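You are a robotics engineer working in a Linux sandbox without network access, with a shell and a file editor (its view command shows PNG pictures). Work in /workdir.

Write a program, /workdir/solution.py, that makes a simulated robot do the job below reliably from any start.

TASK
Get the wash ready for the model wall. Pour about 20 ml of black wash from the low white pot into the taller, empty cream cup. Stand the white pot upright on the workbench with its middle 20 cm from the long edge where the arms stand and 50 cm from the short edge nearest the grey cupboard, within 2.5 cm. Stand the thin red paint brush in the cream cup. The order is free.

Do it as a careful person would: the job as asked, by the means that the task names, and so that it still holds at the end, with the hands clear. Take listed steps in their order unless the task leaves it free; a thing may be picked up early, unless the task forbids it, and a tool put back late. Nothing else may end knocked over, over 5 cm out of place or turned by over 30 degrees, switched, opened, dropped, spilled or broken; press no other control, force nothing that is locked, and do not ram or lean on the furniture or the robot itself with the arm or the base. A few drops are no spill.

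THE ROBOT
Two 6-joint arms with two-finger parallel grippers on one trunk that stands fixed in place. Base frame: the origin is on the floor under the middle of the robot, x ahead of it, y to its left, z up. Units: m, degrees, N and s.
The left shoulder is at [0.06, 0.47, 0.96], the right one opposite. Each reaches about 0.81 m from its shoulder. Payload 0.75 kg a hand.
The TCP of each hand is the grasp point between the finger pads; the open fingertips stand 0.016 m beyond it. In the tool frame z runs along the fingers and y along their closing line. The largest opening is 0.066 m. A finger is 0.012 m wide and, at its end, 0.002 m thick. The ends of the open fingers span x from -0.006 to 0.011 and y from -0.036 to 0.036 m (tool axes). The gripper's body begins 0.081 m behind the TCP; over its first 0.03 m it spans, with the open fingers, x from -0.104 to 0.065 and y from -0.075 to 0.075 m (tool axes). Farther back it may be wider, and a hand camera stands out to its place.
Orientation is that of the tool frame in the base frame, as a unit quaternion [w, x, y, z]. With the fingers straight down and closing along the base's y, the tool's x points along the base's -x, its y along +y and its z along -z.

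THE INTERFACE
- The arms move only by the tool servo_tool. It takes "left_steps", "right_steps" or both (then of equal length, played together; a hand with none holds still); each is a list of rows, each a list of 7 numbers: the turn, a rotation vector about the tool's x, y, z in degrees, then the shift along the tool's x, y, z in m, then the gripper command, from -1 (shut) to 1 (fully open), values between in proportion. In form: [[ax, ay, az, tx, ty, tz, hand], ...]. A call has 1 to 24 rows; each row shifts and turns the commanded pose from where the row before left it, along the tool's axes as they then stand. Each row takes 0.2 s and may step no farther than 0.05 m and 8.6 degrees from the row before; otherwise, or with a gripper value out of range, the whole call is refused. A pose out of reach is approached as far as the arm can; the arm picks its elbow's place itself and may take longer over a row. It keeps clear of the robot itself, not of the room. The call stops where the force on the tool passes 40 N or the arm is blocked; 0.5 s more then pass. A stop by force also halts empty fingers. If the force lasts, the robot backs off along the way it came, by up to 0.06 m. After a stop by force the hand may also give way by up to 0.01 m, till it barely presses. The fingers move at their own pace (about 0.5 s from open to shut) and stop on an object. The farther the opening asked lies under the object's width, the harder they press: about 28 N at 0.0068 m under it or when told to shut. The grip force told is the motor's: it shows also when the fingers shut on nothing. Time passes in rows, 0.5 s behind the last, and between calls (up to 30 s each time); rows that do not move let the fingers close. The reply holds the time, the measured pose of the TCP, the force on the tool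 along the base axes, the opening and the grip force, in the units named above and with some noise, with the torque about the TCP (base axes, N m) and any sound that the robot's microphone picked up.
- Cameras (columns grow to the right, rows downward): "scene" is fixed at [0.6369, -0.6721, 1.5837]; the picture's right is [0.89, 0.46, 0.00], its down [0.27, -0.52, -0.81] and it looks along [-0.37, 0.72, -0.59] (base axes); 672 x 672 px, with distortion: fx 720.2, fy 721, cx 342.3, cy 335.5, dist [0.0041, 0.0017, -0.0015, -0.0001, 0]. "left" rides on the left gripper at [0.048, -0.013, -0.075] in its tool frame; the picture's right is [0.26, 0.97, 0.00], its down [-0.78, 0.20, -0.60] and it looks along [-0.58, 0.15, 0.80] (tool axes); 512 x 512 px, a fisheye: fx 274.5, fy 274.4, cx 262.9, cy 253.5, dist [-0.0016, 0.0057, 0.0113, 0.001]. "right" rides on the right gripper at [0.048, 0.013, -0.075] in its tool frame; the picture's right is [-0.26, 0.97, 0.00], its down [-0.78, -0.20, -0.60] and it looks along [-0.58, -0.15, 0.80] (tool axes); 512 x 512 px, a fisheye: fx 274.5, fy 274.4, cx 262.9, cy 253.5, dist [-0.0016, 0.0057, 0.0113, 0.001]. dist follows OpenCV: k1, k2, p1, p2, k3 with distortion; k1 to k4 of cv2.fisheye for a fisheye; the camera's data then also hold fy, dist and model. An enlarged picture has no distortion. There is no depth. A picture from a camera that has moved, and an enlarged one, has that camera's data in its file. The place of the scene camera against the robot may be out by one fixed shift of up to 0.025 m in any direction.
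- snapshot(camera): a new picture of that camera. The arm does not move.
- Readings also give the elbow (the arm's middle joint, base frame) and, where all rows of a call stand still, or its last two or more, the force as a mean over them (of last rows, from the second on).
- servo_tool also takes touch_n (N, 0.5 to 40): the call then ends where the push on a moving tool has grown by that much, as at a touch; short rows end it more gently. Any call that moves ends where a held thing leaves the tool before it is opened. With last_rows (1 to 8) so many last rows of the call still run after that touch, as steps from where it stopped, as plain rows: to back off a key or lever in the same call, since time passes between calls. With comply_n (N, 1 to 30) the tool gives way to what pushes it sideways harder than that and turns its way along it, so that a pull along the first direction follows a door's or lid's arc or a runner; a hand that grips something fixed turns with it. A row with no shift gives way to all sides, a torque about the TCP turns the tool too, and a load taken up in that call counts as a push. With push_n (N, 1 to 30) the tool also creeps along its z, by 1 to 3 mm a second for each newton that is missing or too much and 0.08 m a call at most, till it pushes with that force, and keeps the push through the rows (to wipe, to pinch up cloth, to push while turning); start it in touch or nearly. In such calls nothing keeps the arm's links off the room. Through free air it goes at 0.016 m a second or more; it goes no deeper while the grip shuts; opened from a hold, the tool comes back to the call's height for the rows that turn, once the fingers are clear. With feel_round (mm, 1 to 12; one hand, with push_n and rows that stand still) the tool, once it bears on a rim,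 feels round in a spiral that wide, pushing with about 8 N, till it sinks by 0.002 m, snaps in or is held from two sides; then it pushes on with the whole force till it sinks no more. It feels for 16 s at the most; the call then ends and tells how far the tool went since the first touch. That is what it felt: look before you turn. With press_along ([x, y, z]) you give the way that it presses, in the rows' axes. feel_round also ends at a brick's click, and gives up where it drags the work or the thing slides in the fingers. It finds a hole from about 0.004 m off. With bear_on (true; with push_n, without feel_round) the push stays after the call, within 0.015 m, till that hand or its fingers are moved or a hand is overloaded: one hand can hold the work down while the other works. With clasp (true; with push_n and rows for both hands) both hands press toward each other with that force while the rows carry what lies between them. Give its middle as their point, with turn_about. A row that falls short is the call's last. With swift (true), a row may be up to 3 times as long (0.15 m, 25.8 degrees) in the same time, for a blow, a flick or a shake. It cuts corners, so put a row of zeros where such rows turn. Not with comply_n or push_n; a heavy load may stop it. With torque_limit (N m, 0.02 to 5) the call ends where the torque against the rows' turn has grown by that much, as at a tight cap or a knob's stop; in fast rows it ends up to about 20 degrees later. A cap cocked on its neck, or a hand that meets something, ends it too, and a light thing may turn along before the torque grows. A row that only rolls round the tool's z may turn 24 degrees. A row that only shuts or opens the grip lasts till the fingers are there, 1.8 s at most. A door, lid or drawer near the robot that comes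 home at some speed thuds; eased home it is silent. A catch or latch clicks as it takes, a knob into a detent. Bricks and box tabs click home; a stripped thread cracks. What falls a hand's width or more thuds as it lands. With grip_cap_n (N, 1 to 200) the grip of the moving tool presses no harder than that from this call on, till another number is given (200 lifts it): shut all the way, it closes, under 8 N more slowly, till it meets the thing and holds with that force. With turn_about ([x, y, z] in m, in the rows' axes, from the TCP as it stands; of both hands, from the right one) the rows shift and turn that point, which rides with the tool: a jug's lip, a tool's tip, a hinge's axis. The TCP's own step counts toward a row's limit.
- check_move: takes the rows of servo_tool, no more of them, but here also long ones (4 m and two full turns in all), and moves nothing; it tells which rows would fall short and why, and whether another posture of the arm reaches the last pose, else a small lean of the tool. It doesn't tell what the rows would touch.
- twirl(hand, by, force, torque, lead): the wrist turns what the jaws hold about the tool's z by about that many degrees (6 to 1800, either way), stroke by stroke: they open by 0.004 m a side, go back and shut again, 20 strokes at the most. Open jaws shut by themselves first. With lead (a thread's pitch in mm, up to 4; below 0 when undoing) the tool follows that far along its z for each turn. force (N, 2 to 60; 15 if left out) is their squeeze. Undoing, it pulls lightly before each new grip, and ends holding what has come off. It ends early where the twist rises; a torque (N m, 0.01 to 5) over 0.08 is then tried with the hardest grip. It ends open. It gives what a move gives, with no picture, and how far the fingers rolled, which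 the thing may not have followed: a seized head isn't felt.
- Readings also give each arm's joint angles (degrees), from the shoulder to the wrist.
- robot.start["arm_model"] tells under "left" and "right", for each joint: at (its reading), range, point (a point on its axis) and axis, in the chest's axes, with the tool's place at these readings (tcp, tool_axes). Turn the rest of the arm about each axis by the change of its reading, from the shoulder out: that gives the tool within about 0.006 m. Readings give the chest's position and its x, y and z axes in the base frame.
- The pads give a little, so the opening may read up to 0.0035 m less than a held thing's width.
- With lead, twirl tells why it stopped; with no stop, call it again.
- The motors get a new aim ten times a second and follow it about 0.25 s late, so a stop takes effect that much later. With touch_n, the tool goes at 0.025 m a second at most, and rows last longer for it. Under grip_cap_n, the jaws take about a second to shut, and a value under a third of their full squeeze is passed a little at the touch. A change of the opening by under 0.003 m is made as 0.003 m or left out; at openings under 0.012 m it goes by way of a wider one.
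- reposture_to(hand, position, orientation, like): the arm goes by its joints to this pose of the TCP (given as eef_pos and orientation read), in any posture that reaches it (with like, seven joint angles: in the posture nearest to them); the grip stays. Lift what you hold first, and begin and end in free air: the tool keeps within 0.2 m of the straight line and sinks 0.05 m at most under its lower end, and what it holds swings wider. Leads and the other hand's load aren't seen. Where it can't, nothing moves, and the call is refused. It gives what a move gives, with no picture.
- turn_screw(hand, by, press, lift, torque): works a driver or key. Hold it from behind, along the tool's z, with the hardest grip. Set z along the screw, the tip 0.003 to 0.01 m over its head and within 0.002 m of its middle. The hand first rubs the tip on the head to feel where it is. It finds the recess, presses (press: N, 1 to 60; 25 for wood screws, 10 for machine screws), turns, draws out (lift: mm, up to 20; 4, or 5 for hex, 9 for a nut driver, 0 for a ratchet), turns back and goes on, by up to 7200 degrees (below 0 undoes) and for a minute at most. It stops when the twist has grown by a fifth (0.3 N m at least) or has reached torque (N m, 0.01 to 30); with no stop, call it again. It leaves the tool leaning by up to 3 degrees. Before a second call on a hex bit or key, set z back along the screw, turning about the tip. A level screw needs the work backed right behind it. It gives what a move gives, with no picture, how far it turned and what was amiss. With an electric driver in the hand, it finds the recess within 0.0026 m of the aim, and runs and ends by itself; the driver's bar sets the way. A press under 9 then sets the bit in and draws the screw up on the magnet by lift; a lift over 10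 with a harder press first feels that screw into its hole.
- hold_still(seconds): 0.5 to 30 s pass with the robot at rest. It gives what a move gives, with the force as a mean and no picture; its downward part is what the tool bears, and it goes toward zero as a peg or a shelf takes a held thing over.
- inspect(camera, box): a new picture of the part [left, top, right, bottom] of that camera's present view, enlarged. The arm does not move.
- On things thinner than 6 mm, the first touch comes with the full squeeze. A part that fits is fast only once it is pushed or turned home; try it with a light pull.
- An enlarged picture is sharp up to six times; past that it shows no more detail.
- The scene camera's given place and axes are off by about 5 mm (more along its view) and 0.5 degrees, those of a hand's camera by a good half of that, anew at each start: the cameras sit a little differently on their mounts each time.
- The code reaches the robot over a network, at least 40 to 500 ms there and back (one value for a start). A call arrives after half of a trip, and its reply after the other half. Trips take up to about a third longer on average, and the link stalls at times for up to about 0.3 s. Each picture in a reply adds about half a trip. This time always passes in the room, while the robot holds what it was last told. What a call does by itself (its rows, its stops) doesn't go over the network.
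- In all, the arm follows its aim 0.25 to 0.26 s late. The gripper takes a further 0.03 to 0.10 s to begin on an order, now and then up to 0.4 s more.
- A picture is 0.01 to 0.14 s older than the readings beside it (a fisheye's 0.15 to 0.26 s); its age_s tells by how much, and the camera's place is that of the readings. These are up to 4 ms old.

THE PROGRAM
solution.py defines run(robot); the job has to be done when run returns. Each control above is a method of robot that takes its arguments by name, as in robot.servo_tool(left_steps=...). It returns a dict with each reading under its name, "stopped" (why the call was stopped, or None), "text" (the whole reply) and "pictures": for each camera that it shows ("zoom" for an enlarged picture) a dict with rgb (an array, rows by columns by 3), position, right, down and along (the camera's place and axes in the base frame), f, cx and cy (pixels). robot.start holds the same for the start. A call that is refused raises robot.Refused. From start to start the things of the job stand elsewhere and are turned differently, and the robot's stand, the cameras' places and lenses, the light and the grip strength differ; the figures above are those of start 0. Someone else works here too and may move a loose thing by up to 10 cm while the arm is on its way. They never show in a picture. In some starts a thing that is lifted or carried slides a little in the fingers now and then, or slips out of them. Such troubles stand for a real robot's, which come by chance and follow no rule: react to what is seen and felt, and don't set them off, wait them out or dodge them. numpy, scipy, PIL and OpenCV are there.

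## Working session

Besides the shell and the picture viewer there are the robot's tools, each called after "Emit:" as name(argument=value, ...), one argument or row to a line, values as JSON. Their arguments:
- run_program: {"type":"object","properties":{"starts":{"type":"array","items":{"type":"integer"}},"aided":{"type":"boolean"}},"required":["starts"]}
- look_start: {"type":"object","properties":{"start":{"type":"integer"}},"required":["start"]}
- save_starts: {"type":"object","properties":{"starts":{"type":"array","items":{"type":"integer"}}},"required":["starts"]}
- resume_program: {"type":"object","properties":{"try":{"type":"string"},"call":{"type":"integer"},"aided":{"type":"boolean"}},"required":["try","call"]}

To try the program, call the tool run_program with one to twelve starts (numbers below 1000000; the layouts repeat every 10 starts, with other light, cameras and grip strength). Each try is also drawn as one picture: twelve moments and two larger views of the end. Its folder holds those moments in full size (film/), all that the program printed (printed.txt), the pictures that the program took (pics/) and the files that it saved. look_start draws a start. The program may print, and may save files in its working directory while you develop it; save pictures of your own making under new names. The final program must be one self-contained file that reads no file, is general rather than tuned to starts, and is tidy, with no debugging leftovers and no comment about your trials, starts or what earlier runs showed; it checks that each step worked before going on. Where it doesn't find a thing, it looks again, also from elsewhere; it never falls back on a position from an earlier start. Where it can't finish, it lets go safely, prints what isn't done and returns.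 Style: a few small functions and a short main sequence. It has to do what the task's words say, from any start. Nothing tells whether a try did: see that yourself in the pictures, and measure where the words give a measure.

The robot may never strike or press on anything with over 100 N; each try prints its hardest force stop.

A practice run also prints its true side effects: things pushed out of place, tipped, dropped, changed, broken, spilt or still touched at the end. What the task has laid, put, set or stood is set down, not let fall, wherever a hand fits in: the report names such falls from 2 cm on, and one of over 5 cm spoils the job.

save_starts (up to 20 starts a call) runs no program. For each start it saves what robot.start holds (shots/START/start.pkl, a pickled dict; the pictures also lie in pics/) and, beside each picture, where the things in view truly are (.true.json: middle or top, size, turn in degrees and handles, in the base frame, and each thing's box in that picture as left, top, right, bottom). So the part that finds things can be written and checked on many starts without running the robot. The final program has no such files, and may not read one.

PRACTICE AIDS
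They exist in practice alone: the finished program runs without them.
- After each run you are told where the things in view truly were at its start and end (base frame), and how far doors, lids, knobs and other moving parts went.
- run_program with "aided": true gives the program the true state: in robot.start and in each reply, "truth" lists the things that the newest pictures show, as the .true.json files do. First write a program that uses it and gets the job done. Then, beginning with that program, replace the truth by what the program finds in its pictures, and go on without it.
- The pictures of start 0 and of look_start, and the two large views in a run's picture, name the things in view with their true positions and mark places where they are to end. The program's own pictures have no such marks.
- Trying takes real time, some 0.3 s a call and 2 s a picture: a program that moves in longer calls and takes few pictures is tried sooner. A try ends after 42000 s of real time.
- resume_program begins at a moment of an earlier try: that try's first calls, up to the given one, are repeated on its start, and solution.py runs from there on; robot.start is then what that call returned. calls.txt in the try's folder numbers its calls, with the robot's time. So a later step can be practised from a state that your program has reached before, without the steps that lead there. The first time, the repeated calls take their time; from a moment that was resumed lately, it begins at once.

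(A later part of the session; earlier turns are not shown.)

```bash
cd /workdir; cat src/c_job.py
```

```text
# ---------------------------------------------------------------- looking and planning

WANTED_ML, OPEN = 20.0, 0.066
SEEN, SEEN_HELD = 0.7, 0.78  # shares of a vessel's outline that have to fit, standing and in the fingers
# Where the hands look over the bench from: x, y, z, heading and pitch.
SURVEY = {"right": [(0.42, -0.22, 1.08, 0, 0), (0.42, -0.22, 1.06, 90, 0), (0.52, -0.14, 1.06, 20, 30),
                    (0.44, -0.08, 1.08, 45, 20), (0.36, -0.16, 1.07, -90, 0)],
          "left": [(0.38, 0.79, 1.14, 25, 15), (0.40, 0.70, 1.15, 0, 0), (0.40, 0.60, 1.15, 0, 0),
                   (0.42, 0.48, 1.14, 0, 0), (0.42, 0.35, 1.12, 0, 0), (0.42, 0.22, 1.10, 0, 0),
                   (0.42, 0.08, 1.08, -30, 15), (0.56, 0.10, 1.06, -35, 35), (0.57, 0.26, 1.08, -10, 25),
                   (0.56, 0.38, 1.11, 0, 20), (0.50, 0.30, 1.08, -90, 0), (0.45, 0.19, 1.06, -110, 0),
                   (0.46, 0.20, 1.06, 90, 0), (0.50, 0.34, 1.10, 90, 0)]}


def hand_shape():
    """Points that fill the open fingers, the gripper's body and the wrist, in tool axes."""
    points = np.mgrid[-0.104:0.07:0.012, -0.072:0.08:0.012, -0.225:0.02:0.012].reshape(3, -1).T
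    x, y, depth = np.abs(points - [0.002, 0.0, 0.016]).T
    fingers = (x < 0.011 + 0.25 * depth) & (y < 0.04 + 0.4 * depth)
    return points[np.select([depth < 0.09, depth < 0.13], [fingers, depth > 0], np.hypot(x, y) < 0.05)]


HAND = hand_shape()


class Job:
    """The robot and what it knows about the bench."""

    def __init__(self, robot):
        self.robot, self.left, self.right = robot, Arm(robot, "left"), Arm(robot, "right")
        self.eyes = Eyes(robot, self.left, self.right)
        self.places, self.spot, self.clutter = {}, None, None
        self.filled = None  # millilitres in the pot when it was first tipped
        self.pot_plan = None
        self.pot_hold = None  # the tool's pose in the pot's frame, while the pot is held
        self.brush_searches = 0
        self.brush_pick = None  # the tool's pose when it picked the brush up


def park(arm):
    arm.rise(1.02)
    lead = arm.lead  # the friction in the folded posture tells nothing about that over the bench
    arm.swing(pose([0.28, 0.85 * arm.shoulder[1], 1.14], pointing(-65 * np.sign(arm.shoulder[1]), 50)))
    arm.lead = lead


def tour(job, arm):
    """Views of the bench from all of an arm's survey places."""
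    for *place, heading, pitch in SURVEY[arm.side]:
        arm.swing(pose(place, pointing(heading, pitch)))
        yield job.eyes.look(arm.side)
    park(arm)


def survey(job):
    """Learn the reading errors, and find the pot, the cup, the pot's spot and what else stands about."""
    views = [job.eyes.learn(job.eyes.look("scene"))]
    views += [job.eyes.learn(view) for arm in (job.right, job.left) for view in tour(job, arm)]
    job.spot, job.clutter = find_spot(views), find_clutter(views)
    for vessel in (POT, CUP):
        job.places[vessel] = vessel.find(views, (0.55, 0.12), 0.32)[0][:3, 3]
        job.clutter = job.clutter[np.linalg.norm((job.clutter - job.places[vessel])[:, :2], axis=1) > vessel.rim + 0.014]


def look_at(job, arm, point, distance, swerve=0.0):
    """A view of a point from obliquely above, past the fingertips."""
    heading = heading_of(point - arm.shoulder) + swerve
    goals = [pose(point, pointing(heading, pitch)) @ pose([-0.035, 0, 0.075 - distance]) for pitch in (33, 45, 60)]
    arm.swing(min(goals, key=lambda goal: arm.strain([goal])))
    return job.eyes.look(arm.side)


def inspect(job, vessel, arm):
    """Find a vessel afresh from close above, and tell the millilitres in it."""
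    for distance, swerve in ((0.18, 0), (0.26, 0), (0.18, 0), (0.3, -40), (0.18, -25), (0.3, 40), (0.18, 25)):
        expected = job.places[vessel]
        view = look_at(job, arm, expected + vessel.height * UP, distance, swerve)
        frame, share = vessel.find([view], expected, distance - 0.08)
        if share > SEEN:
            job.places[vessel] = frame[:3, 3]
            if np.linalg.norm(frame[:3, 3] - expected) < 0.02:
                close = job.eyes.zoom(view, placed(frame, vessel.shape))
                return vessel.content(close, vessel.fit([close], frame, (0.005, 0.005, 0.005, 0, 0, 0))[0])
    raise Trouble(f"the {vessel.name} is not seen standing upright")


def choose(arm, options, obstacles, shape=HAND):
    """Merit and key of the option (key, cost, poses) that is in easy reach and keeps clearest of the obstacles."""
    tree = cKDTree(obstacles)

    def merit(cost, goals):
        room = tree.query(np.vstack([placed(goal, shape) for goal in goals]), distance_upper_bound=0.03)[0]
        return min(room.min(), 0.03) - 0.002 * np.sqrt(np.sum(room < 0.006)) - cost

    best = -np.inf, None
    for value, key, goals in sorted(((merit(cost, goals), key, goals) for key, cost, goals in options), reverse=True):
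        if value > best[0]:
            best = max(best, (value - 0.001 * arm.strain(goals), key), key=lambda option: option[0])
    return best


# ---------------------------------------------------------------- handling the pot

PotPlan = namedtuple("PotPlan", "pitch take set_down pour")  # the grip's pitch, and the hand's three headings
CARRY = 0.115 * UP
POT_SQUEEZE = 17.0  # newtons; enough to keep the pot from swinging, without pressing hard on its tapered wall
OVERTILT = 5.1  # degrees; the wash has to stand over the lip before it runs


def pot_grip(pitch):
    """The tool's pose in the pot's frame, across the pot just under its rim."""
    return pose([0.002, 0.0, POT.height - 0.010], pointing(0, pitch))


def standing(place, heading, back=0.0, up=0.0):
    return pose(place - back * toward(heading) + up * UP, leaning(heading, 0))


def carrying(job, frame):
    """The tool's pose, pitched as planned, that holds the pot's underside at a frame however it sits in the fingers."""
    grip = pot_grip(job.pot_plan.pitch)
    foot = placed(grip @ np.linalg.inv(job.pot_hold), POT.ring(0.0))
    return frame @ shifted(grip, -np.r_[foot[:, :2].mean(0), foot[:, 2].min()])


def pouring(cup, heading, tilt):
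    """The tilted pot's frame with its lip over the cup's middle and its foot just above the cup's rim."""
    axes = leaning(heading, tilt)
    foot, lip = axes @ [POT.foot, 0, 0], axes @ [POT.rim, 0, POT.height]
    return pose(cup + 0.002 * toward(heading) - lip * [1, 1, 0] + (CUP.height + 0.006 - foot[2]) * UP, axes)


def plan_pot(job, tilts):
    """One grip, and headings for it, that keep the hand clear of the clutter all the way."""
    arm, pot, cup = job.left, job.places[POT], job.places[CUP]

    def best(pitch, place, swerves, frames, obstacles, load):
        middle = heading_of(place - arm.shoulder) + np.mean(swerves)
        headings = middle - np.mean(swerves) + np.arange(swerves[0], swerves[1] + 1, 10)
        options = [(heading, 1.5e-4 * abs(heading - middle), [frame @ pot_grip(pitch) for frame in frames(heading)])
                   for heading in headings]
        return choose(arm, options, obstacles, np.vstack([HAND, placed(np.linalg.inv(pot_grip(pitch)), load)]))

    def visit(pitch, place):
        def frames(heading):
            return [standing(place, heading, *offset) for offset in ((0.04, 0.115), (0.033, 0.04), (0.033, 0), (-0.005, 0))]
        return best(pitch, place, (-80, 80), frames, np.vstack([job.clutter, cup + CUP.shape]), POT.shape[:0])

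    def tip(pitch):
        def frames(heading):
            return [standing(cup + CARRY, heading, 0.04)] + [pouring(cup, heading, tilt) for tilt in tilts]
        return best(pitch, cup, (-120, -20), frames, job.clutter, POT.shape)

    plans = {pitch: np.array([visit(pitch, pot), visit(pitch, job.spot), tip(pitch)], float) for pitch in range(10, 60, 10)}
    pitch = max(plans, key=lambda pitch: plans[pitch][:, 0].min() + plans[pitch][:, 0].mean() - 3e-4 * abs(pitch - 30))
    if not np.isfinite(plans[pitch]).all():
        raise Trouble("the pot, its spot or the cup is out of reach")
    return PotPlan(pitch, *plans[pitch][:, 1])


def track_pot(job):
    """See how the pot now sits in the fingers; False if that is unclear or it has slid or swung too far."""
    arm = job.left
    if not 0.05 < arm.width < 0.064:
        job.places[POT], job.pot_hold = np.r_[arm.tool[:2, 3], BENCH_Z], None
        raise Trouble("the pot is not in the fingers")
    frame, share = POT.find_held(job.eyes.look(arm.side), arm.tool @ np.linalg.inv(job.pot_hold))
    if share < SEEN_HELD:
        return False
    axes = Rotation.align_vectors([frame[:3, 2], arm.tool[:3, 1]], [UP, [0, 1, 0]], [1e4, 1])[0].as_matrix()
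    job.pot_hold = np.linalg.inv(pose(frame[:3, 3], axes)) @ arm.tool
    swing = np.degrees(np.linalg.norm(gap(pot_grip(job.pot_plan.pitch), job.pot_hold)[3:]))
    return POT.height / 2 < job.pot_hold[2, 3] < POT.height + 0.002 and swing < 10


def check_pot_held(job):
    if not (track_pot(job) or track_pot(job)):
        raise Trouble("the pot is not seen sitting well in the fingers")


def take_pot(job):
    """Come down beside the pot, slide the open fingers round it, and lift it."""
    arm, grip, heading = job.left, pot_grip(job.pot_plan.pitch), job.pot_plan.take
    arm.swing(standing(job.places[POT] + CARRY, heading, 0.045) @ grip)
    for back, up in ((0.033, 0.07), (0.033, 0.035), (0.033, 0.0), (0.02, 0.0)):
        arm.move(standing(job.places[POT], heading, back, up) @ grip, speed=0.3, exact=True)
        frame, share = POT.find([job.eyes.look(arm.side)], job.places[POT], 0.0)
        if share < SEEN or np.linalg.norm(frame[:3, 3] - job.places[POT]) > 0.012:
            raise Trouble("the pot is not where it was")
        job.places[POT] = frame[:3, 3]
    arm.move(standing(job.places[POT], heading) @ grip, speed=0.1)
    arm.set_jaws(0.0, POT_SQUEEZE)
    job.pot_hold = np.linalg.inv(standing(job.places[POT], heading)) @ arm.tool
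    for lift, back in ((0.02 * UP, 0.0), (CARRY, 0.045)):
        track_pot(job)
        arm.move(carrying(job, standing(job.places[POT] + lift, heading, back)), speed=0.3)


def cup_stays(job):
    """Whether the scene camera or the free hand still sees the cup at its place."""
    for camera in ("scene", "right"):
        view, frame = job.eyes.look(camera), pose(job.places[CUP])
        if view.sees(job.places[CUP]):
            close = job.eyes.zoom(view, placed(frame, CUP.shape))
            if CUP.fit([close], frame, (0.005, 0.005, 0.005, 0, 0, 0), (0.01, 0.005, 0.003, 0.003))[1] > 0.6:
                return True
    return False


def pour(job, first, last):
    """Line the pot up just short of the tilt at which it starts to pour, then tip it and back in one go."""
    arm, cup, heading, ready = job.left, job.places[CUP], job.pot_plan.pour, first - 5
    check_pot_held(job)
    arm.move(carrying(job, standing(cup + CARRY, heading, 0.04)), speed=0.4)
    check_pot_held(job)
    arm.move(*(pouring(cup + 0.006 * UP, heading, tilt) @ job.pot_hold for tilt in np.linspace(10, ready - 3, 3)),
             speed=0.3, exact=True)
    if not cup_stays(job):
        raise Trouble("the cup is not where it was")
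    check_pot_held(job)
    arm.move(pouring(cup, heading, ready) @ job.pot_hold, speed=0.3, exact=True)
    tilts = np.r_[np.linspace(ready, last, 11)[1:], [last] * 7, np.linspace(last, ready, 4)[1:]]
    arm.move(*(pouring(cup, heading, tilt) @ job.pot_hold for tilt in tilts), speed=3.0)
    job.robot.hold_still(seconds=2.0)


def set_pot_down(job):
    arm, heading = job.left, job.pot_plan.set_down
    arm.rise(1.005)
    now = arm.tool @ np.linalg.inv(job.pot_hold)
    arm.move(carrying(job, standing(np.r_[now[:2, 3], BENCH_Z] + CARRY, heading_of(now[:3, 0]))), speed=0.4)
    for lift, speed in ((CARRY, 0.4), (0.045 * UP, 0.3), (0.016 * UP, 0.2)):
        track_pot(job)
        arm.move(carrying(job, standing(job.spot + lift, heading)), speed=speed, exact=True)
    if not arm.touch_down(0.016):
        raise Trouble("the pot did not meet the bench")
    arm.set_jaws(OPEN)
    job.places[POT], job.pot_hold = job.spot, None
    arm.move(shifted(arm.tool, 0.012 * UP - 0.02 * toward(heading)), speed=0.15)
    arm.rise(1.0)


def pour_wash(job):
    """Pour, with the pot ending on its spot, and measure both vessels; top the cup up if it is clearly short."""
    for pours_left in (2, 1, 0):
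        in_cup, in_pot = inspect(job, CUP, job.left), inspect(job, POT, job.left)
        filled = job.filled or in_pot
        kept = filled - WANTED_ML
        if kept < 0 or in_pot < kept + 3.0 or not pours_left:
            break
        first, last = POT.tilt_for(in_pot), POT.tilt_for(kept) + OVERTILT
        job.pot_plan = plan_pot(job, (10, first, last + 4))
        take_pot(job)
        job.filled = filled
        pour(job, first, last)
        set_pot_down(job)
    print(f"By their levels, the pot has given {filled - in_pot:.0f} ml and the cup holds {in_cup:.0f} ml.")
    if abs(in_pot - kept) > 4.0 or abs(in_cup - WANTED_ML) > 6.0:
        raise Trouble("that is not the amount asked for")


def stand_pot(job):
    for _ in range(3):
        inspect(job, POT, job.left)
        if np.linalg.norm(job.places[POT] - job.spot) < 0.012:
            return
        job.pot_plan = plan_pot(job, ())
        take_pot(job)
        set_pot_down(job)
    raise Trouble("the pot is off its spot")


# ---------------------------------------------------------------- handling the brush

BRUSH_GRIP = pose([-0.011, 0.0, 0.112], leaning(0, 90))  # the tool's pose in the brush's frame: tip, and z to the handle
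Dip = namedtuple("Dip", "high low dipped on_rim release clear above")


def seek_brush(job):
    """Find the lying brush; each new search goes on to a sighting from another place."""
    job.brush_searches += 1
    grid = plane_grid((0.6, 0.0), 0.5, 0.001, BRUSH_Z)
    views = chain([job.eyes.look("scene")], tour(job, job.right), tour(job, job.left))
    sightings = list(islice(filter(None, (find_brush(view, grid) for view in views)), job.brush_searches))
    if not sightings:
        raise Trouble("the red brush is not seen")
    return sightings[-1]


def over_brush(brush, up, twist):
    """The tool's pose above the lying brush, turned by `twist` from a plumb grip square to the handle."""
    axes = turn(twist) @ pointing(heading_of(brush.along))
    return pose(brush.tip + BRUSH_GRIP[2, 3] * brush.along + BRUSH_GRIP[0, 3] * axes[:, 2] + up * UP, axes)


def plan_pick(job, brush):
    """The arm for the brush, and the least twist that brings it within easy reach."""
    def cost(arm, twist):
        goals = [over_brush(brush, 0.14, twist - 0.07 * UP), over_brush(brush, -0.01, twist + 0.07 * UP)]
        return arm.strain(goals) + np.degrees(np.linalg.norm(twist))

    options = [(arm, np.radians(lean * toward(heading_of(brush.tip - arm.shoulder) - 90) + skew * UP))
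               for arm, lean, skew in product((job.right, job.left), (0, 12, 24), (0, -13, 13))]
    return min(options, key=lambda option: cost(*option))


def take_brush(job, arm, brush, twist):
    """Pinch the handle from above, with the fingertips on the bench, and lift it."""
    arm.swing(over_brush(brush, 0.14, twist))
    arm.set_jaws(0.044)
    for up in (0.08, 0.04, 0.02):
        arm.move(over_brush(brush, up, twist), speed=0.4, exact=True)
        seen = find_brush(job.eyes.look(arm.side), plane_grid(arm.tool[:2, 3], 0.13, 0.001, BRUSH_Z))
        if seen is None or np.linalg.norm(seen.tip - brush.tip) > 0.01 + up / 4:
            raise Trouble("the brush is not where it was")
        brush = seen
    arm.set_jaws(0.024)
    arm.move(over_brush(brush, 0.015, twist), speed=0.2, exact=True)
    if not arm.touch_down(0.017):
        raise Trouble("the fingers did not meet the bench")
    job.brush_pick = arm.tool
    arm.set_jaws(0.0)
    arm.move(over_brush(brush, 0.02, twist), speed=0.2)
    check_brush_held(arm)
    arm.rise(1.08)
    check_brush_held(arm)


def holds_brush(arm):
    return 0.0005 < arm.width < 0.012


def check_brush_held(arm):
    if not holds_brush(arm):
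        raise Trouble("the brush is not in the fingers")


def track_brush(job, arm, watcher):
    """The cup's place as the holding arm reckons it, and the tool's pose in the brush's frame, seen from the side."""
    check_brush_held(arm)
    tool, across = arm.tool, arm.tool[:3, 1]
    between_fingers = placed(tool, plane_grid((0, 0), 0.13, 0.001, 0.0)[..., [0, 2, 1]])
    for distance, swerve in ((0.27, 0), (0.33, 0), (0.33, 20), (0.33, -20)):
        view = look_at(job, watcher, job.places[CUP] + 0.08 * UP, distance, swerve)
        brush, (cup, share) = find_brush(view, between_fingers, -tool[:3, 0]), CUP.find([view], job.places[CUP], 0.11)
        if brush is not None and share > SEEN:
            job.places[CUP] = cup[:3, 3]
            farther = BRUSH_HANDLE / brush.handle - 1  # the handle's known length tells its distance
            offset = farther * across * (across @ (brush.tip - view.position))
            tip = brush.tip + farther * (brush.tip + BRUSH_HEAD * brush.along - view.position)
            frame = pose(tip - offset, np.c_[np.cross(across, brush.along), across, brush.along])
            return job.places[CUP] - offset, np.linalg.inv(frame) @ tool
    raise Trouble("the held brush and the cup are not seen together")


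def dipping(cup, hold, heading, forward, side):
    """Tool poses that bring the bristles over the cup, dip them, lean the brush on the rim, let it go and draw back."""
    upright, leant = (Rotation.from_euler("ZYX", [heading, forward, lean], degrees=True).as_matrix() for lean in (0, side))
    frames = [pose(cup + up * UP - 0.03 * upright[:, 2] * [1, 1, 0], upright) for up in (0.125, 0.08, 0.03)]
    lean = leant[:, 2] * [1, 1, 0]
    on_rim = pose(cup + CUP.height * UP + (CUP.rim + 0.008) * unit(lean) - 0.05 * leant[:, 2], leant) @ hold
    release = pose(cup + 0.008 * UP - 0.03 * lean, leant) @ hold
    clear = release @ pose([0, 0, -0.055])
    return Dip(*(frame @ hold for frame in frames), on_rim, release, clear, shifted(clear, 0.1 * UP))


def plan_dip(job, arm, cup, hold, *start):
    """Heading and leans with which the brush can be dipped into the cup, from the pose `start` if one is given."""
    reach = heading_of(cup - arm.shoulder)
    options = [(way, 2e-4 * abs(way[0] - reach) + 5e-4 * abs(way[1] - 6), [*start, *dipping(cup, hold, *way)])
               for way in product(reach + np.arange(-40, 41, 5), range(-20, 25, 4), (-30, 30))]
    bench = plane_grid(cup, 0.3, 0.008, BENCH_Z).reshape(-1, 3)
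    way = choose(arm, options, np.vstack([bench, job.clutter, cup + CUP.shape, job.places[POT] + POT.shape]))[1]
    if way is None:
        raise Trouble(f"the {arm.side} arm can't bring the brush to the cup")
    return way


def wash_ripples(job, view):
    """Whether the wash in the cup looks different from one picture to the next."""
    cup = job.places[CUP]
    grid = plane_grid(cup, 0.028, 0.0004, BENCH_Z + CUP.height)
    first, second = (blur(shades(job.eyes.zoom(view, cup + CUP.mouth), grid).mean(-1), 1.2) for _ in range(2))
    change = (second - first)[np.linalg.norm((grid - cup)[..., :2], axis=-1) < 0.028]
    return np.mean(np.abs(change - np.median(change)) > 0.15) > 0.01


def settle_wash(job, arm, watcher, dip):
    pass


def dip_brush(job):
    """One hand stands the brush in the cup, bristles down, while the other watches."""
    brush = seek_brush(job)
    arm, twist = plan_pick(job, brush)
    watcher = job.left if arm is job.right else job.right
    park(watcher)
    take_brush(job, arm, brush, twist)
    inspect(job, CUP, watcher)
    cup, hold = job.places[CUP], BRUSH_GRIP
    look_at(job, watcher, cup + 0.08 * UP, 0.27)
    arm.swing(dipping(cup, hold, *plan_dip(job, arm, cup, hold)).high)
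    cup, hold = track_brush(job, arm, watcher)
    way = plan_dip(job, arm, cup, hold, arm.tool)
    arm.move(*dipping(cup, hold, *way)[:2], speed=0.3, exact=True)
    dip = dipping(*track_brush(job, arm, watcher), *way)
    arm.move(dip.dipped, speed=0.3, exact=True)
    for share in (0.4, 0.7, 1.0):
        arm.move(nudged(dip.dipped, share * gap(dip.dipped, dip.release)), speed=0.25)
    settle_wash(job, arm, watcher, dip)
    arm.set_jaws(0.014)
    arm.set_jaws(0.05)
    arm.move(dip.clear, dip.above, speed=0.3)
    park(arm)


def brush_in_cup(job):
    views = [look_at(job, job.left, job.places[CUP] + 0.08 * UP, 0.27, swerve) for swerve in (-25, 25)]
    park(job.left)
    return brush_stands(views, CUP.find(views, job.places[CUP], 0.11)[0][:3, 3])


def stand_brush(job):
    if not brush_in_cup(job):
        dip_brush(job)
        if not brush_in_cup(job):
            raise Trouble("the brush is not seen standing in the cup")


# ---------------------------------------------------------------- main sequence

def let_go(job):
    """Put down whatever is held and bring both hands clear."""
    if job.pot_hold is not None:
        set_pot_down(job)
    for arm in (job.left, job.right):
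        if holds_brush(arm):
            arm.rise(1.1)
            arm.swing(shifted(job.brush_pick, 0.16 * UP))
            arm.move(shifted(job.brush_pick, 0.016 * UP), speed=0.4, exact=True)
            arm.touch_down(0.016)
            arm.set_jaws(0.024)
        park(arm)
        arm.set_jaws(OPEN)


def attempt(job, step, tries=6):
    """Run a step until it has worked; False if it never did."""
    for again in range(tries):
        try:
            if again:
                let_go(job)
            step(job)
            return True
        except (Trouble, job.robot.Refused) as trouble:
            print(f"{step.__name__}: {trouble}")
    return False


def run(robot):
    job = Job(robot)
    steps = {"pouring 20 ml of wash into the cup": pour_wash, "standing the pot on its spot": stand_pot,
             "standing the brush in the cup": stand_brush}
    ready = attempt(job, survey, 2)
    for words, step in steps.items():
        if not (ready and attempt(job, step)):
            print(f"Not done: {words}.")
        ready = attempt(job, let_go) and ready
```

```bash
cd /workdir; ls -t dev | head -80 | tr '\n' ' '; echo; for f in dev/exp*.py; do echo "--- $f"; grep -m2 "^#" $f; done; ls runs | sed 's/_start.*//' | uniq -c | tr '\n' ';'; echo; grep -n "^POT\|^CUP\|^BRUSH" src/*.py
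```

```text
exp5.py src_v6b v.png t65.py t64.py exp4.py t63.py exp3.py src_v6a t62.py t61.py t60.py t59.py t58.py t57.py seats.pkl t56.py t55.py exp2.py t54.py exp1.py t53.py src_v5 t52.py t51.py t50.py t49.py t48.py t47.py t46.py lead_028_start84.pkl lead_028_start89.pkl lead_028_start83.pkl lead_028_start88.pkl lead_028_start82.pkl lead_028_start87.pkl lead_028_start81.pkl lead_028_start86.pkl lead_028_start80.pkl lead_028_start85.pkl t45.py src_v4 t44.py t43.py t42.py t41.py t40.py t39.py t38.py n.sh nobrush.py t37.py src_v3 t36.py w.py src_v2 src_v1 faults.py t15.py off.py trace.py t35.py t34.py t33.py t32.py t31.py t30.py t29.py t28.py ed.py exp.py t27.py t26.py t25.py t24.py t23.py t22.py t21.py t20.py t19.py 
--- dev/exp.py
--- dev/exp1.py
# ---- experiment: stand the brush by friction, tip away from the wall (aided, for measuring)
--- dev/exp2.py
# ---- experiment: forced re-seats with watching (aided, for measuring)
--- dev/exp3.py
# ---- experiment: what lets the wash settle (aided, for measuring)
--- dev/exp4.py
# ---- experiment: forced quick re-seats (aided, for measuring)
--- dev/exp5.py
# ---- experiment: how far the cup has to be tipped for the wash to settle (aided, for measuring)
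--- dev/expA.py
--- dev/expB.py
--- dev/exp_survey.py
      1 002;      3 003;      1 004;      1 005;      1 006;      1 007;      1 008;      1 009;      2 010;      9 011;      2 012;      1 013;      1 014;      1 015;      1 016;      1 017;      1 018;      1 019;      1 020;     10 021;      1 022;     10 023;     10 024;     10 025;      9 026;      8 027;     10 028;      1 029;     11 030;     10 031;      6 032;     12 033;      8 034;     10 035;      8 036;
src/b_see.py:166:POT, CUP = Vessel("white pot", 0.0276, 0.0317, 0.045), Vessel("cream cup", 0.0298, 0.034, 0.060)
src/b_see.py:172:BRUSH_HEAD, BRUSH_HANDLE, BRUSH_Z = 0.056, 0.1235, BENCH_Z + 0.007
src/c_job.py:108:POT_SQUEEZE = 17.0  # newtons; enough to keep the pot from swinging, without pressing hard on its tapered wall
src/c_job.py:277:BRUSH_GRIP = pose([-0.011, 0.0, 0.112], leaning(0, 90))  # the tool's pose in the brush's frame: tip, and z to the handle
```

```bash
cd /workdir; cat src/a_core.py
```

```text
"""Pour 20 ml of wash into the cream cup, stand the white pot on its spot, stand the red brush in the cup."""
import time
from collections import namedtuple
from contextlib import suppress
from itertools import chain, islice, product

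import cv2
import numpy as np
from scipy.linalg import block_diag
from scipy.ndimage import gaussian_filter1d
from scipy.optimize import brentq, least_squares
from scipy.signal import fftconvolve
from scipy.spatial import cKDTree
from scipy.spatial.transform import Rotation

BENCH_Z = 0.86
UP = np.array([0.0, 0.0, 1.0])


class Trouble(Exception):
    """A step did not work."""


# ---------------------------------------------------------------- geometry

def unit(v):
    return v / np.linalg.norm(v, axis=-1, keepdims=True)


def turn(vector):
    return cv2.Rodrigues(np.array(vector, float))[0]


def pose(position, rotation=np.eye(3)):
    return np.block([[rotation, np.reshape(position, (3, 1))], [np.zeros(3), 1.0]])


def gap(start, end):
    """Shift and turn, in base axes, that lead from one pose to another."""
    return np.r_[end[:3, 3] - start[:3, 3], Rotation.from_matrix(end[:3, :3] @ start[:3, :3].T).as_rotvec()]


def nudged(start, step):
    """A pose shifted by step[:3] and turned by step[3:], in base axes."""
    return pose(start[:3, 3] + step[:3], turn(step[3:]) @ start[:3, :3])


def shifted(start, shift):
    return pose(start[:3, 3] + shift, start[:3, :3])


def placed(frame, points):
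    return np.asarray(points) @ frame[:3, :3].T + frame[:3, 3]


def leaning(heading, tilt):
    """Axes whose z leans from upright by `tilt` toward `heading` (degrees)."""
    return Rotation.from_euler("ZY", [heading, tilt], degrees=True).as_matrix()


def pointing(heading, pitch=0.0):
    """Tool axes with the fingers raised from straight down by `pitch` toward `heading`."""
    return leaning(heading, 180.0 - pitch)


def heading_of(vector):
    return np.degrees(np.arctan2(vector[1], vector[0]))


def toward(heading):
    return leaning(heading, 0.0)[:, 0]


def plane_grid(middle, reach, step, z):
    """Points of a level square, rows along x and columns along y."""
    ticks = np.arange(-reach, reach, step)
    return np.stack(np.meshgrid(middle[0] + ticks, middle[1] + ticks, [z], indexing="ij"), -1)[:, :, 0]


# ---------------------------------------------------------------- arms

class Arm:
    """Moves one arm along checked joint paths, allowing for joint friction and for its reading errors."""

    JOINTS = [0, 1, 3, 4, 5, 6]
    # Degrees by which the command has to lead each joint when it runs down, and when it runs up.
    LEAD = np.array([[-0.35, -1.7, -1.1, -0.3, -0.45, -0.3], [0.35, 0.0, 0.45, 0.3, 0.35, 0.3]])
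    # Likely sizes of the reading errors: turn and shift by joint, shift of the arm, shift and turn of the camera.
    DOUBT = np.r_[1.0, 1.0, 1.0, 3.0, 3.0, 3.0, 0.5, 0.5, 0.5, 1.3, 1.3, 0.1, [0.003] * 3, [0.0035] * 3, [0.005] * 3]

    def __init__(self, robot, side):
        self.robot, self.side = robot, side
        model = robot.start["arm_model"][side]
        self.rest, self.limits, points, axes = (
            np.array(model[key], float)[self.JOINTS] for key in ("at", "range", "point", "axis"))
        chest = pose(robot.start["chest position"], np.transpose(robot.start["chest axes"]))
        self.points, self.axes = placed(chest, points), unit(axes) @ chest[:3, :3].T
        self.rest_pose = chest @ pose(model["tcp"], Rotation.from_matrix(np.transpose(model["tool_axes"])).as_matrix())
        self.shoulder = self.points[1]
        self.errors = np.zeros(len(self.DOUBT))
        self.lead, self.running = self.LEAD.copy(), np.zeros(6)
        self.jaws = 1.0
        self.command = self.read(robot.start)

    def read(self, reply):
        self.joints = np.array(reply[self.side + "_joint angles"], float)[self.JOINTS]
        self.width = reply[self.side + "_width"]
        rotation = Rotation.from_quat(np.roll(reply[self.side + "_orientation"], -1))
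        return pose(reply[self.side + "_eef_pos"], rotation.as_matrix())

    def chain(self, joints):
        """The tool's pose as the motors tell it, and its change for a degree of each joint."""
        rotation, origin, points, axes = np.eye(3), np.zeros(3), [], []
        for point, axis, angle in zip(self.points, self.axes, np.radians(joints - self.rest)):
            points.append(rotation @ point + origin)
            axes.append(rotation @ axis)
            rotation = rotation @ turn(axis * angle)
            origin = points[-1] - rotation @ point
        tool = pose(origin, rotation) @ self.rest_pose
        return tool, np.radians(np.c_[np.cross(axes, tool[:3, 3] - points), axes].T)

    def true_chain(self, joints):
        tool, rates = self.chain(joints)
        error = np.r_[rates[:3] @ self.errors[6:12] + self.errors[12:15], rates[3:] @ self.errors[:6]]
        return nudged(tool, error), rates

    @property
    def tool(self):
        return self.true_chain(self.joints)[0]

    def camera_rates(self, position):
        """How each reading error shifts and turns the hand's camera in the present posture."""
        tool, rates = self.chain(self.joints)
        swing = np.cross(rates[3:].T, position - tool[:3, 3]).T
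        return np.block([[swing, rates[:3], np.eye(3), tool[:3, :3], np.zeros((3, 3))],
                         [rates[3:], np.zeros((3, 12)), tool[:3, :3]]])

    def solve(self, goal, joints):
        """Joint angles near the given ones for a pose; None if out of reach or close to a singular posture."""
        low, high = self.limits.T + [[3.0], [-3.0]]
        low[2], low[4] = 13.0, 12.0
        for _ in range(30):
            tool, rates = self.true_chain(joints)
            step = np.linalg.lstsq(rates, gap(tool, goal), rcond=None)[0]
            if np.abs(step).max() < 0.02:
                return joints
            joints = np.clip(joints + step / max(1.0, np.abs(step).max() / 25), low, high)
        return None

    def plan(self, goals, speed=1.0, joints=None):
        """Joint angles, row by row, along straight lines through the goals; None if the arm can't follow."""
        path = [self.joints if joints is None else joints]
        for goal in goals:
            start = self.true_chain(path[-1])[0]
            way = gap(start, goal)
            rows = int(max(np.linalg.norm(way[:3]) / 0.03, np.linalg.norm(way[3:]) / 0.1) / speed) + 1
            for row in range(1, rows + 1):
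                path.append(self.solve(nudged(start, way * row / rows), path[-1]))
                if path[-1] is None or np.abs(path[-1] - path[-2]).max() > 30:
                    return None
        return path[1:]

    def follow(self, path, **options):
        """Run a joint path; False if the robot stopped it."""
        rows, before = [], self.joints
        for joints in path:
            self.running = np.clip(self.running + (joints - before) / 0.1, -1, 1)
            lead = self.lead[0] + (self.lead[1] - self.lead[0]) * (self.running + 1) / 2
            way = gap(self.command, self.chain(joints + lead)[0])
            parts = int(max(np.linalg.norm(way[:3]) / 0.048, np.linalg.norm(way[3:]) / 0.145)) + 1
            for _ in range(parts):
                shift, twist = way.reshape(2, 3) @ self.command[:3, :3] / parts
                rows.append([*np.degrees(twist).tolist(), *shift.tolist(), self.jaws])
                self.command = nudged(self.command, way / parts)
            before = joints
        return all(self.send(rows[first:first + 24], **options) for first in range(0, len(rows), 24))

    def send(self, rows, **options):
        reply = self.robot.servo_tool(**{self.side + "_steps": rows}, **options)
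        reached = self.read(reply)
        if reply["stopped"]:  # a stop leaves the commanded pose unknown, so it is set anew
            self.command, self.running = reached, np.zeros(6)
            with suppress(self.robot.Refused):
                self.read(self.robot.reposture_to(
                    hand=self.side, position=reply[self.side + "_eef_pos"],
                    orientation=reply[self.side + "_orientation"], like=reply[self.side + "_joint angles"]))
        return not reply["stopped"]

    def travel(self, path, exact=False):
        """Run a joint path through free air and see that the arm got there."""
        for tries_left in (3, 2, 1, 0):
            if not self.follow(path):
                # With the elbow nearly straight, the joints' friction alone can read as a force that stops the arm.
                if self.joints[2] > 60 or not tries_left:
                    raise Trouble(f"the {self.side} arm was stopped on its way")
                path = path[np.abs(path - self.joints).max(1).argmin():]
                continue
            miss = gap(self.tool, self.true_chain(path[-1])[0])
            if np.linalg.norm(miss[:3]) > 0.03 or np.linalg.norm(miss[3:]) > 0.12:
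                raise Trouble(f"the {self.side} arm fell short of its aim")
            gain = np.array([self.running == -1, self.running == 1]) * (0.8 if len(path) == 1 else 0.5)
            self.lead = np.clip(self.lead + gain * (path[-1] - self.joints), self.LEAD - 1.5, self.LEAD + 1.5)
            if not exact or (np.linalg.norm(miss[:3]) < 0.002 and np.linalg.norm(miss[3:]) < 0.009):
                break
            path = path[-1:]

    def move(self, *goals, speed=1.0, exact=False):
        path = self.plan(goals, speed)
        if path is None:
            raise Trouble(f"the {self.side} arm can't reach {goals[-1][:3, 3].round(2)}")
        self.travel(path, exact)

    def posture(self, goal):
        """Joint angles for a pose, whatever the present ones are."""
        reach = heading_of(goal[:3, 3] - self.shoulder) * self.axes[0, 2]
        found = (self.solve(goal, np.array([reach, 20, 70, 0, 80, roll], float)) for roll in (0, 120, -120))
        return next((joints for joints in found if joints is not None), None)

    def swing(self, goal):
        """Go by the joints to a pose high over the bench."""
        end = self.posture(goal)
        if end is None:
            raise Trouble(f"the {self.side} arm can't reach {goal[:3, 3].round(2)}")
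        rows = int((np.abs(end - self.joints) / [4, 4, 4, 7, 7, 7]).max()) + 2
        self.travel(list(np.linspace(self.joints, end, rows)[1:]))

    def strain(self, goals):
        """How far these poses straighten the elbow or the wrist past their easy range; infinite if out of reach."""
        first = self.posture(goals[0])
        path = first is not None and self.plan(goals, 2.0, first)
        return np.maximum([48, 15] - np.min(path, 0)[[2, 4]], 0) @ [1, 3] if path else np.inf

    def touch_down(self, height):
        """Sink till the tool, or what it holds, meets the bench about `height` below; False if it doesn't."""
        level = shifted(self.tool, -height * UP)
        for _ in range(4):
            # The joints' friction feels like a touch as they start to run, so the first millimetres go unfelt.
            self.move(shifted(level, (self.tool[2, 3] - level[2, 3] - 0.005) * UP), speed=0.08)
            path = self.plan([shifted(level, -0.025 * UP)], 0.06)
            if path is None or self.follow(path, touch_n=4.0):
                return False
            if self.tool[2, 3] < level[2, 3] + 0.003:
                break
        return True

    def rise(self, z):
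        """Go straight up to this height, drawing in as far as the arm's reach demands."""
        lift, inward = z - self.tool[2, 3], -toward(heading_of(self.tool[:3, 3] - self.shoulder))
        if lift > 0.005:
            paths = [self.plan([shifted(self.tool, lift * (UP + slant * inward))], 0.5) for slant in (0, 0.3, 0.6, 1)]
            if not any(paths):
                raise Trouble(f"the {self.side} arm can't rise")
            self.travel(max(filter(None, paths), key=lambda path: min(path[-1][2], 48.0)))

    def set_jaws(self, opening, squeeze=200.0):
        self.jaws = float(np.clip(opening / 0.033 - 1, -1, 1))
        self.send([[0.0] * 6 + [self.jaws]] * 4, grip_cap_n=squeeze)


# ---------------------------------------------------------------- cameras

class View:
    """A picture with its camera; `rates` tells how the reading errors displace that camera."""

    def __init__(self, data, camera, rates, errors):
        self.rgb, self.camera, self.rates = data["rgb"], camera, rates
        self.focal, self.centre = np.array([data["f"], data.get("fy", data["f"])]), np.array([data["cx"], data["cy"]])
        self.dist, self.fisheye = data.get("dist", np.zeros(5)), data.get("model") == "fisheye"
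        self.told = pose(data["position"], np.transpose([data["right"], data["down"], data["along"]]))
        self.correct(rates @ errors)

    def correct(self, error):
        self.error, self.pose = error, nudged(self.told, error)
        self.position = self.pose[:3, 3]

    def project(self, points):
        x, y, z = np.moveaxis((points - self.position) @ self.pose[:3, :3], -1, 0)
        k = self.dist
        if self.fisheye:
            radius = np.hypot(x, y) + 1e-12
            angle = np.arctan2(radius, z)
            scale = angle * np.polyval([*k[::-1], 1], angle ** 2) / radius
            return np.stack([x * scale, y * scale], -1) * self.focal + self.centre
        x, y = np.clip([x, y] / np.maximum(z, 1e-6), -5, 5)
        r2 = x * x + y * y
        scale = np.polyval([k[4], k[1], k[0], 1], np.minimum(r2, 1.5)) + 2 * k[2] * y + 2 * k[3] * x
        return np.stack([x * scale + k[3] * r2, y * scale + k[2] * r2], -1) * self.focal + self.centre

    def sees(self, points):
        pixels = self.project(points)
        inside = ((pixels > 3) & (pixels < len(self.rgb) - 4)).all(-1)
        return inside & (np.linalg.norm((pixels - self.centre) / self.focal, axis=-1) < (1.1 if self.fisheye else 4))

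    def colours(self, points):
        """The picture's colours at a grid of points in the room."""
        pixels = self.project(points).astype(np.float32)
        return cv2.remap(self.rgb, pixels, None, cv2.INTER_CUBIC, borderMode=cv2.BORDER_REPLICATE).astype(np.float32)


class Eyes:
    """Takes pictures, and learns the errors of arms and cameras by matching the bench top's marks between them."""

    MARK_Z = BENCH_Z + 0.001
    DOUBT = np.r_[Arm.DOUBT, Arm.DOUBT, [0.015] * 3, [0.006] * 3]

    def __init__(self, robot, left, right):
        self.robot, self.arms = robot, {"left": left, "right": right}
        self.errors = np.zeros(len(self.DOUBT))
        self.views, self.marks, self.links = [], [], []

    def view(self, data, camera):
        blocks = [arm.camera_rates(data["position"]) * (side == camera) for side, arm in self.arms.items()]
        return View(data, camera, np.hstack([*blocks, np.eye(6) * (camera == "scene")]), self.errors)

    def look(self, camera):
        time.sleep(0.4)  # pictures are older than the readings, so the arm has to be at rest for a moment
        return self.view(self.robot.snapshot(camera=camera)["pictures"][camera], camera)

    def zoom(self, view, points):
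        """An enlarged new picture of these points, from a camera that has not moved since `view`."""
        pixels = view.project(points)
        middle, half = (pixels.max(0) + pixels.min(0)) / 2, np.ptp(pixels, axis=0).max() * 0.6 + 6
        box = np.clip([*(middle - half), *(middle + half)], 0, len(view.rgb) - 1).astype(int).tolist()
        return self.view(self.robot.inspect(camera=view.camera, box=box)["pictures"]["zoom"], view.camera)

    def learn(self, view):
        self.views.append(view)
        self.marks.append(self.find_marks(view))
        for other in range(len(self.views) - 1):
            self.link(other, len(self.views) - 1)
        self.adjust()
        return view

    def find_marks(self, view):
        """Rays (camera axes) and descriptors of the marks in the picture laid flat on the bench."""
        middle, reach = ((0.55, 0.0), 0.55) if view.camera == "scene" else (view.position + 0.12 * view.pose[:3, 2], 0.3)
        grid = plane_grid(middle, reach, 0.001, self.MARK_Z)
        shade = np.log(view.colours(grid).mean(-1) + 8)
        flat = np.clip(128 + 220 * (shade - cv2.GaussianBlur(shade, (0, 0), 12)), 0, 255).astype(np.uint8)
        spots, descriptors = cv2.SIFT_create(5000).detectAndCompute(flat, view.sees(grid).astype(np.uint8))
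        points = grid[0, 0] + 0.001 * np.reshape([(spot.pt[1], spot.pt[0], 0) for spot in spots], (-1, 3))
        return (points - view.position) @ view.pose[:3, :3], descriptors

    def hits(self, index, rays):
        """Where rays meet the bench top, and how that moves with the camera's shift and turn."""
        view = self.views[index]
        rays = rays @ view.pose[:3, :3].T
        rays = rays * (self.MARK_Z - view.position[2]) / rays[:, 2:]
        slide = np.eye(3)[:2] - (rays[:, :2] / rays[:, 2:])[:, :, None] * UP
        return (view.position + rays)[:, :2], np.concatenate([slide, np.cross(rays[:, None], slide)], -1)

    def link(self, i, j):
        (rays_i, looks_i), (rays_j, looks_j) = self.marks[i], self.marks[j]
        apart = np.linalg.norm(self.views[i].position - self.views[j].position)
        if min(len(rays_i), len(rays_j)) < 20 or not (0.06 < apart < 0.35 or self.views[i].camera == "scene"):
            return
        pairs = np.array([(best.trainIdx, best.queryIdx) for best, other in cv2.BFMatcher().knnMatch(looks_j, looks_i, 2)
                          if best.distance < 0.8 * other.distance], int).reshape(-1, 2)
        rays_i, rays_j = rays_i[pairs[:, 0]], rays_j[pairs[:, 1]]
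        at_i, at_j = self.hits(i, rays_i)[0], self.hits(j, rays_j)[0]
        leeway = 0.025 if self.views[i].camera == self.views[j].camera else 0.09
        near = np.flatnonzero(np.linalg.norm(at_i - at_j, axis=1) < leeway)
        if len(near) >= 15:
            near = near[cv2.findHomography(at_i[near], at_j[near], cv2.RANSAC, 0.0015)[1].ravel() > 0]
        if len(near) >= 15:
            near = near[::len(near) // 50 + 1]
            self.links.append((i, j, rays_i[near], rays_j[near]))

    def adjust(self):
        """Shift and turn all cameras, within their likely errors, till the matched marks coincide."""
        rates = np.vstack([view.rates for view in self.views])
        play = np.kron([0.05 if view.camera == "scene" else 1.0 for view in self.views], [0.0012] * 3 + [0.005] * 3)
        prior = np.linalg.inv(rates * self.DOUBT ** 2 @ rates.T + np.diag(play ** 2))
        for slack in (0.03, 0.01, 0.003, 0.002, 0.002):
            state = np.concatenate([view.error for view in self.views])
            matrix, slope = prior.copy(), prior @ state
            for i, j, rays_i, rays_j in self.links:
                (at_i, rates_i), (at_j, rates_j) = self.hits(i, rays_i), self.hits(j, rays_j)
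                miss, both = (at_i - at_j).ravel(), np.concatenate([rates_i, -rates_j], -1).reshape(-1, 12)
                weighted = both.T / (1 + (miss / slack) ** 2) / 0.003 ** 2
                slots = np.r_[6 * i:6 * i + 6, 6 * j:6 * j + 6]
                matrix[np.ix_(slots, slots)] += weighted @ both
                slope[slots] += weighted @ miss
            state -= np.linalg.solve(matrix, slope)
            for view, error in zip(self.views, state.reshape(-1, 6)):
                view.correct(error)
        self.errors = self.DOUBT ** 2 * (rates.T @ prior @ state)
        self.arms["left"].errors, self.arms["right"].errors = self.errors[:-6].reshape(2, -1)
```

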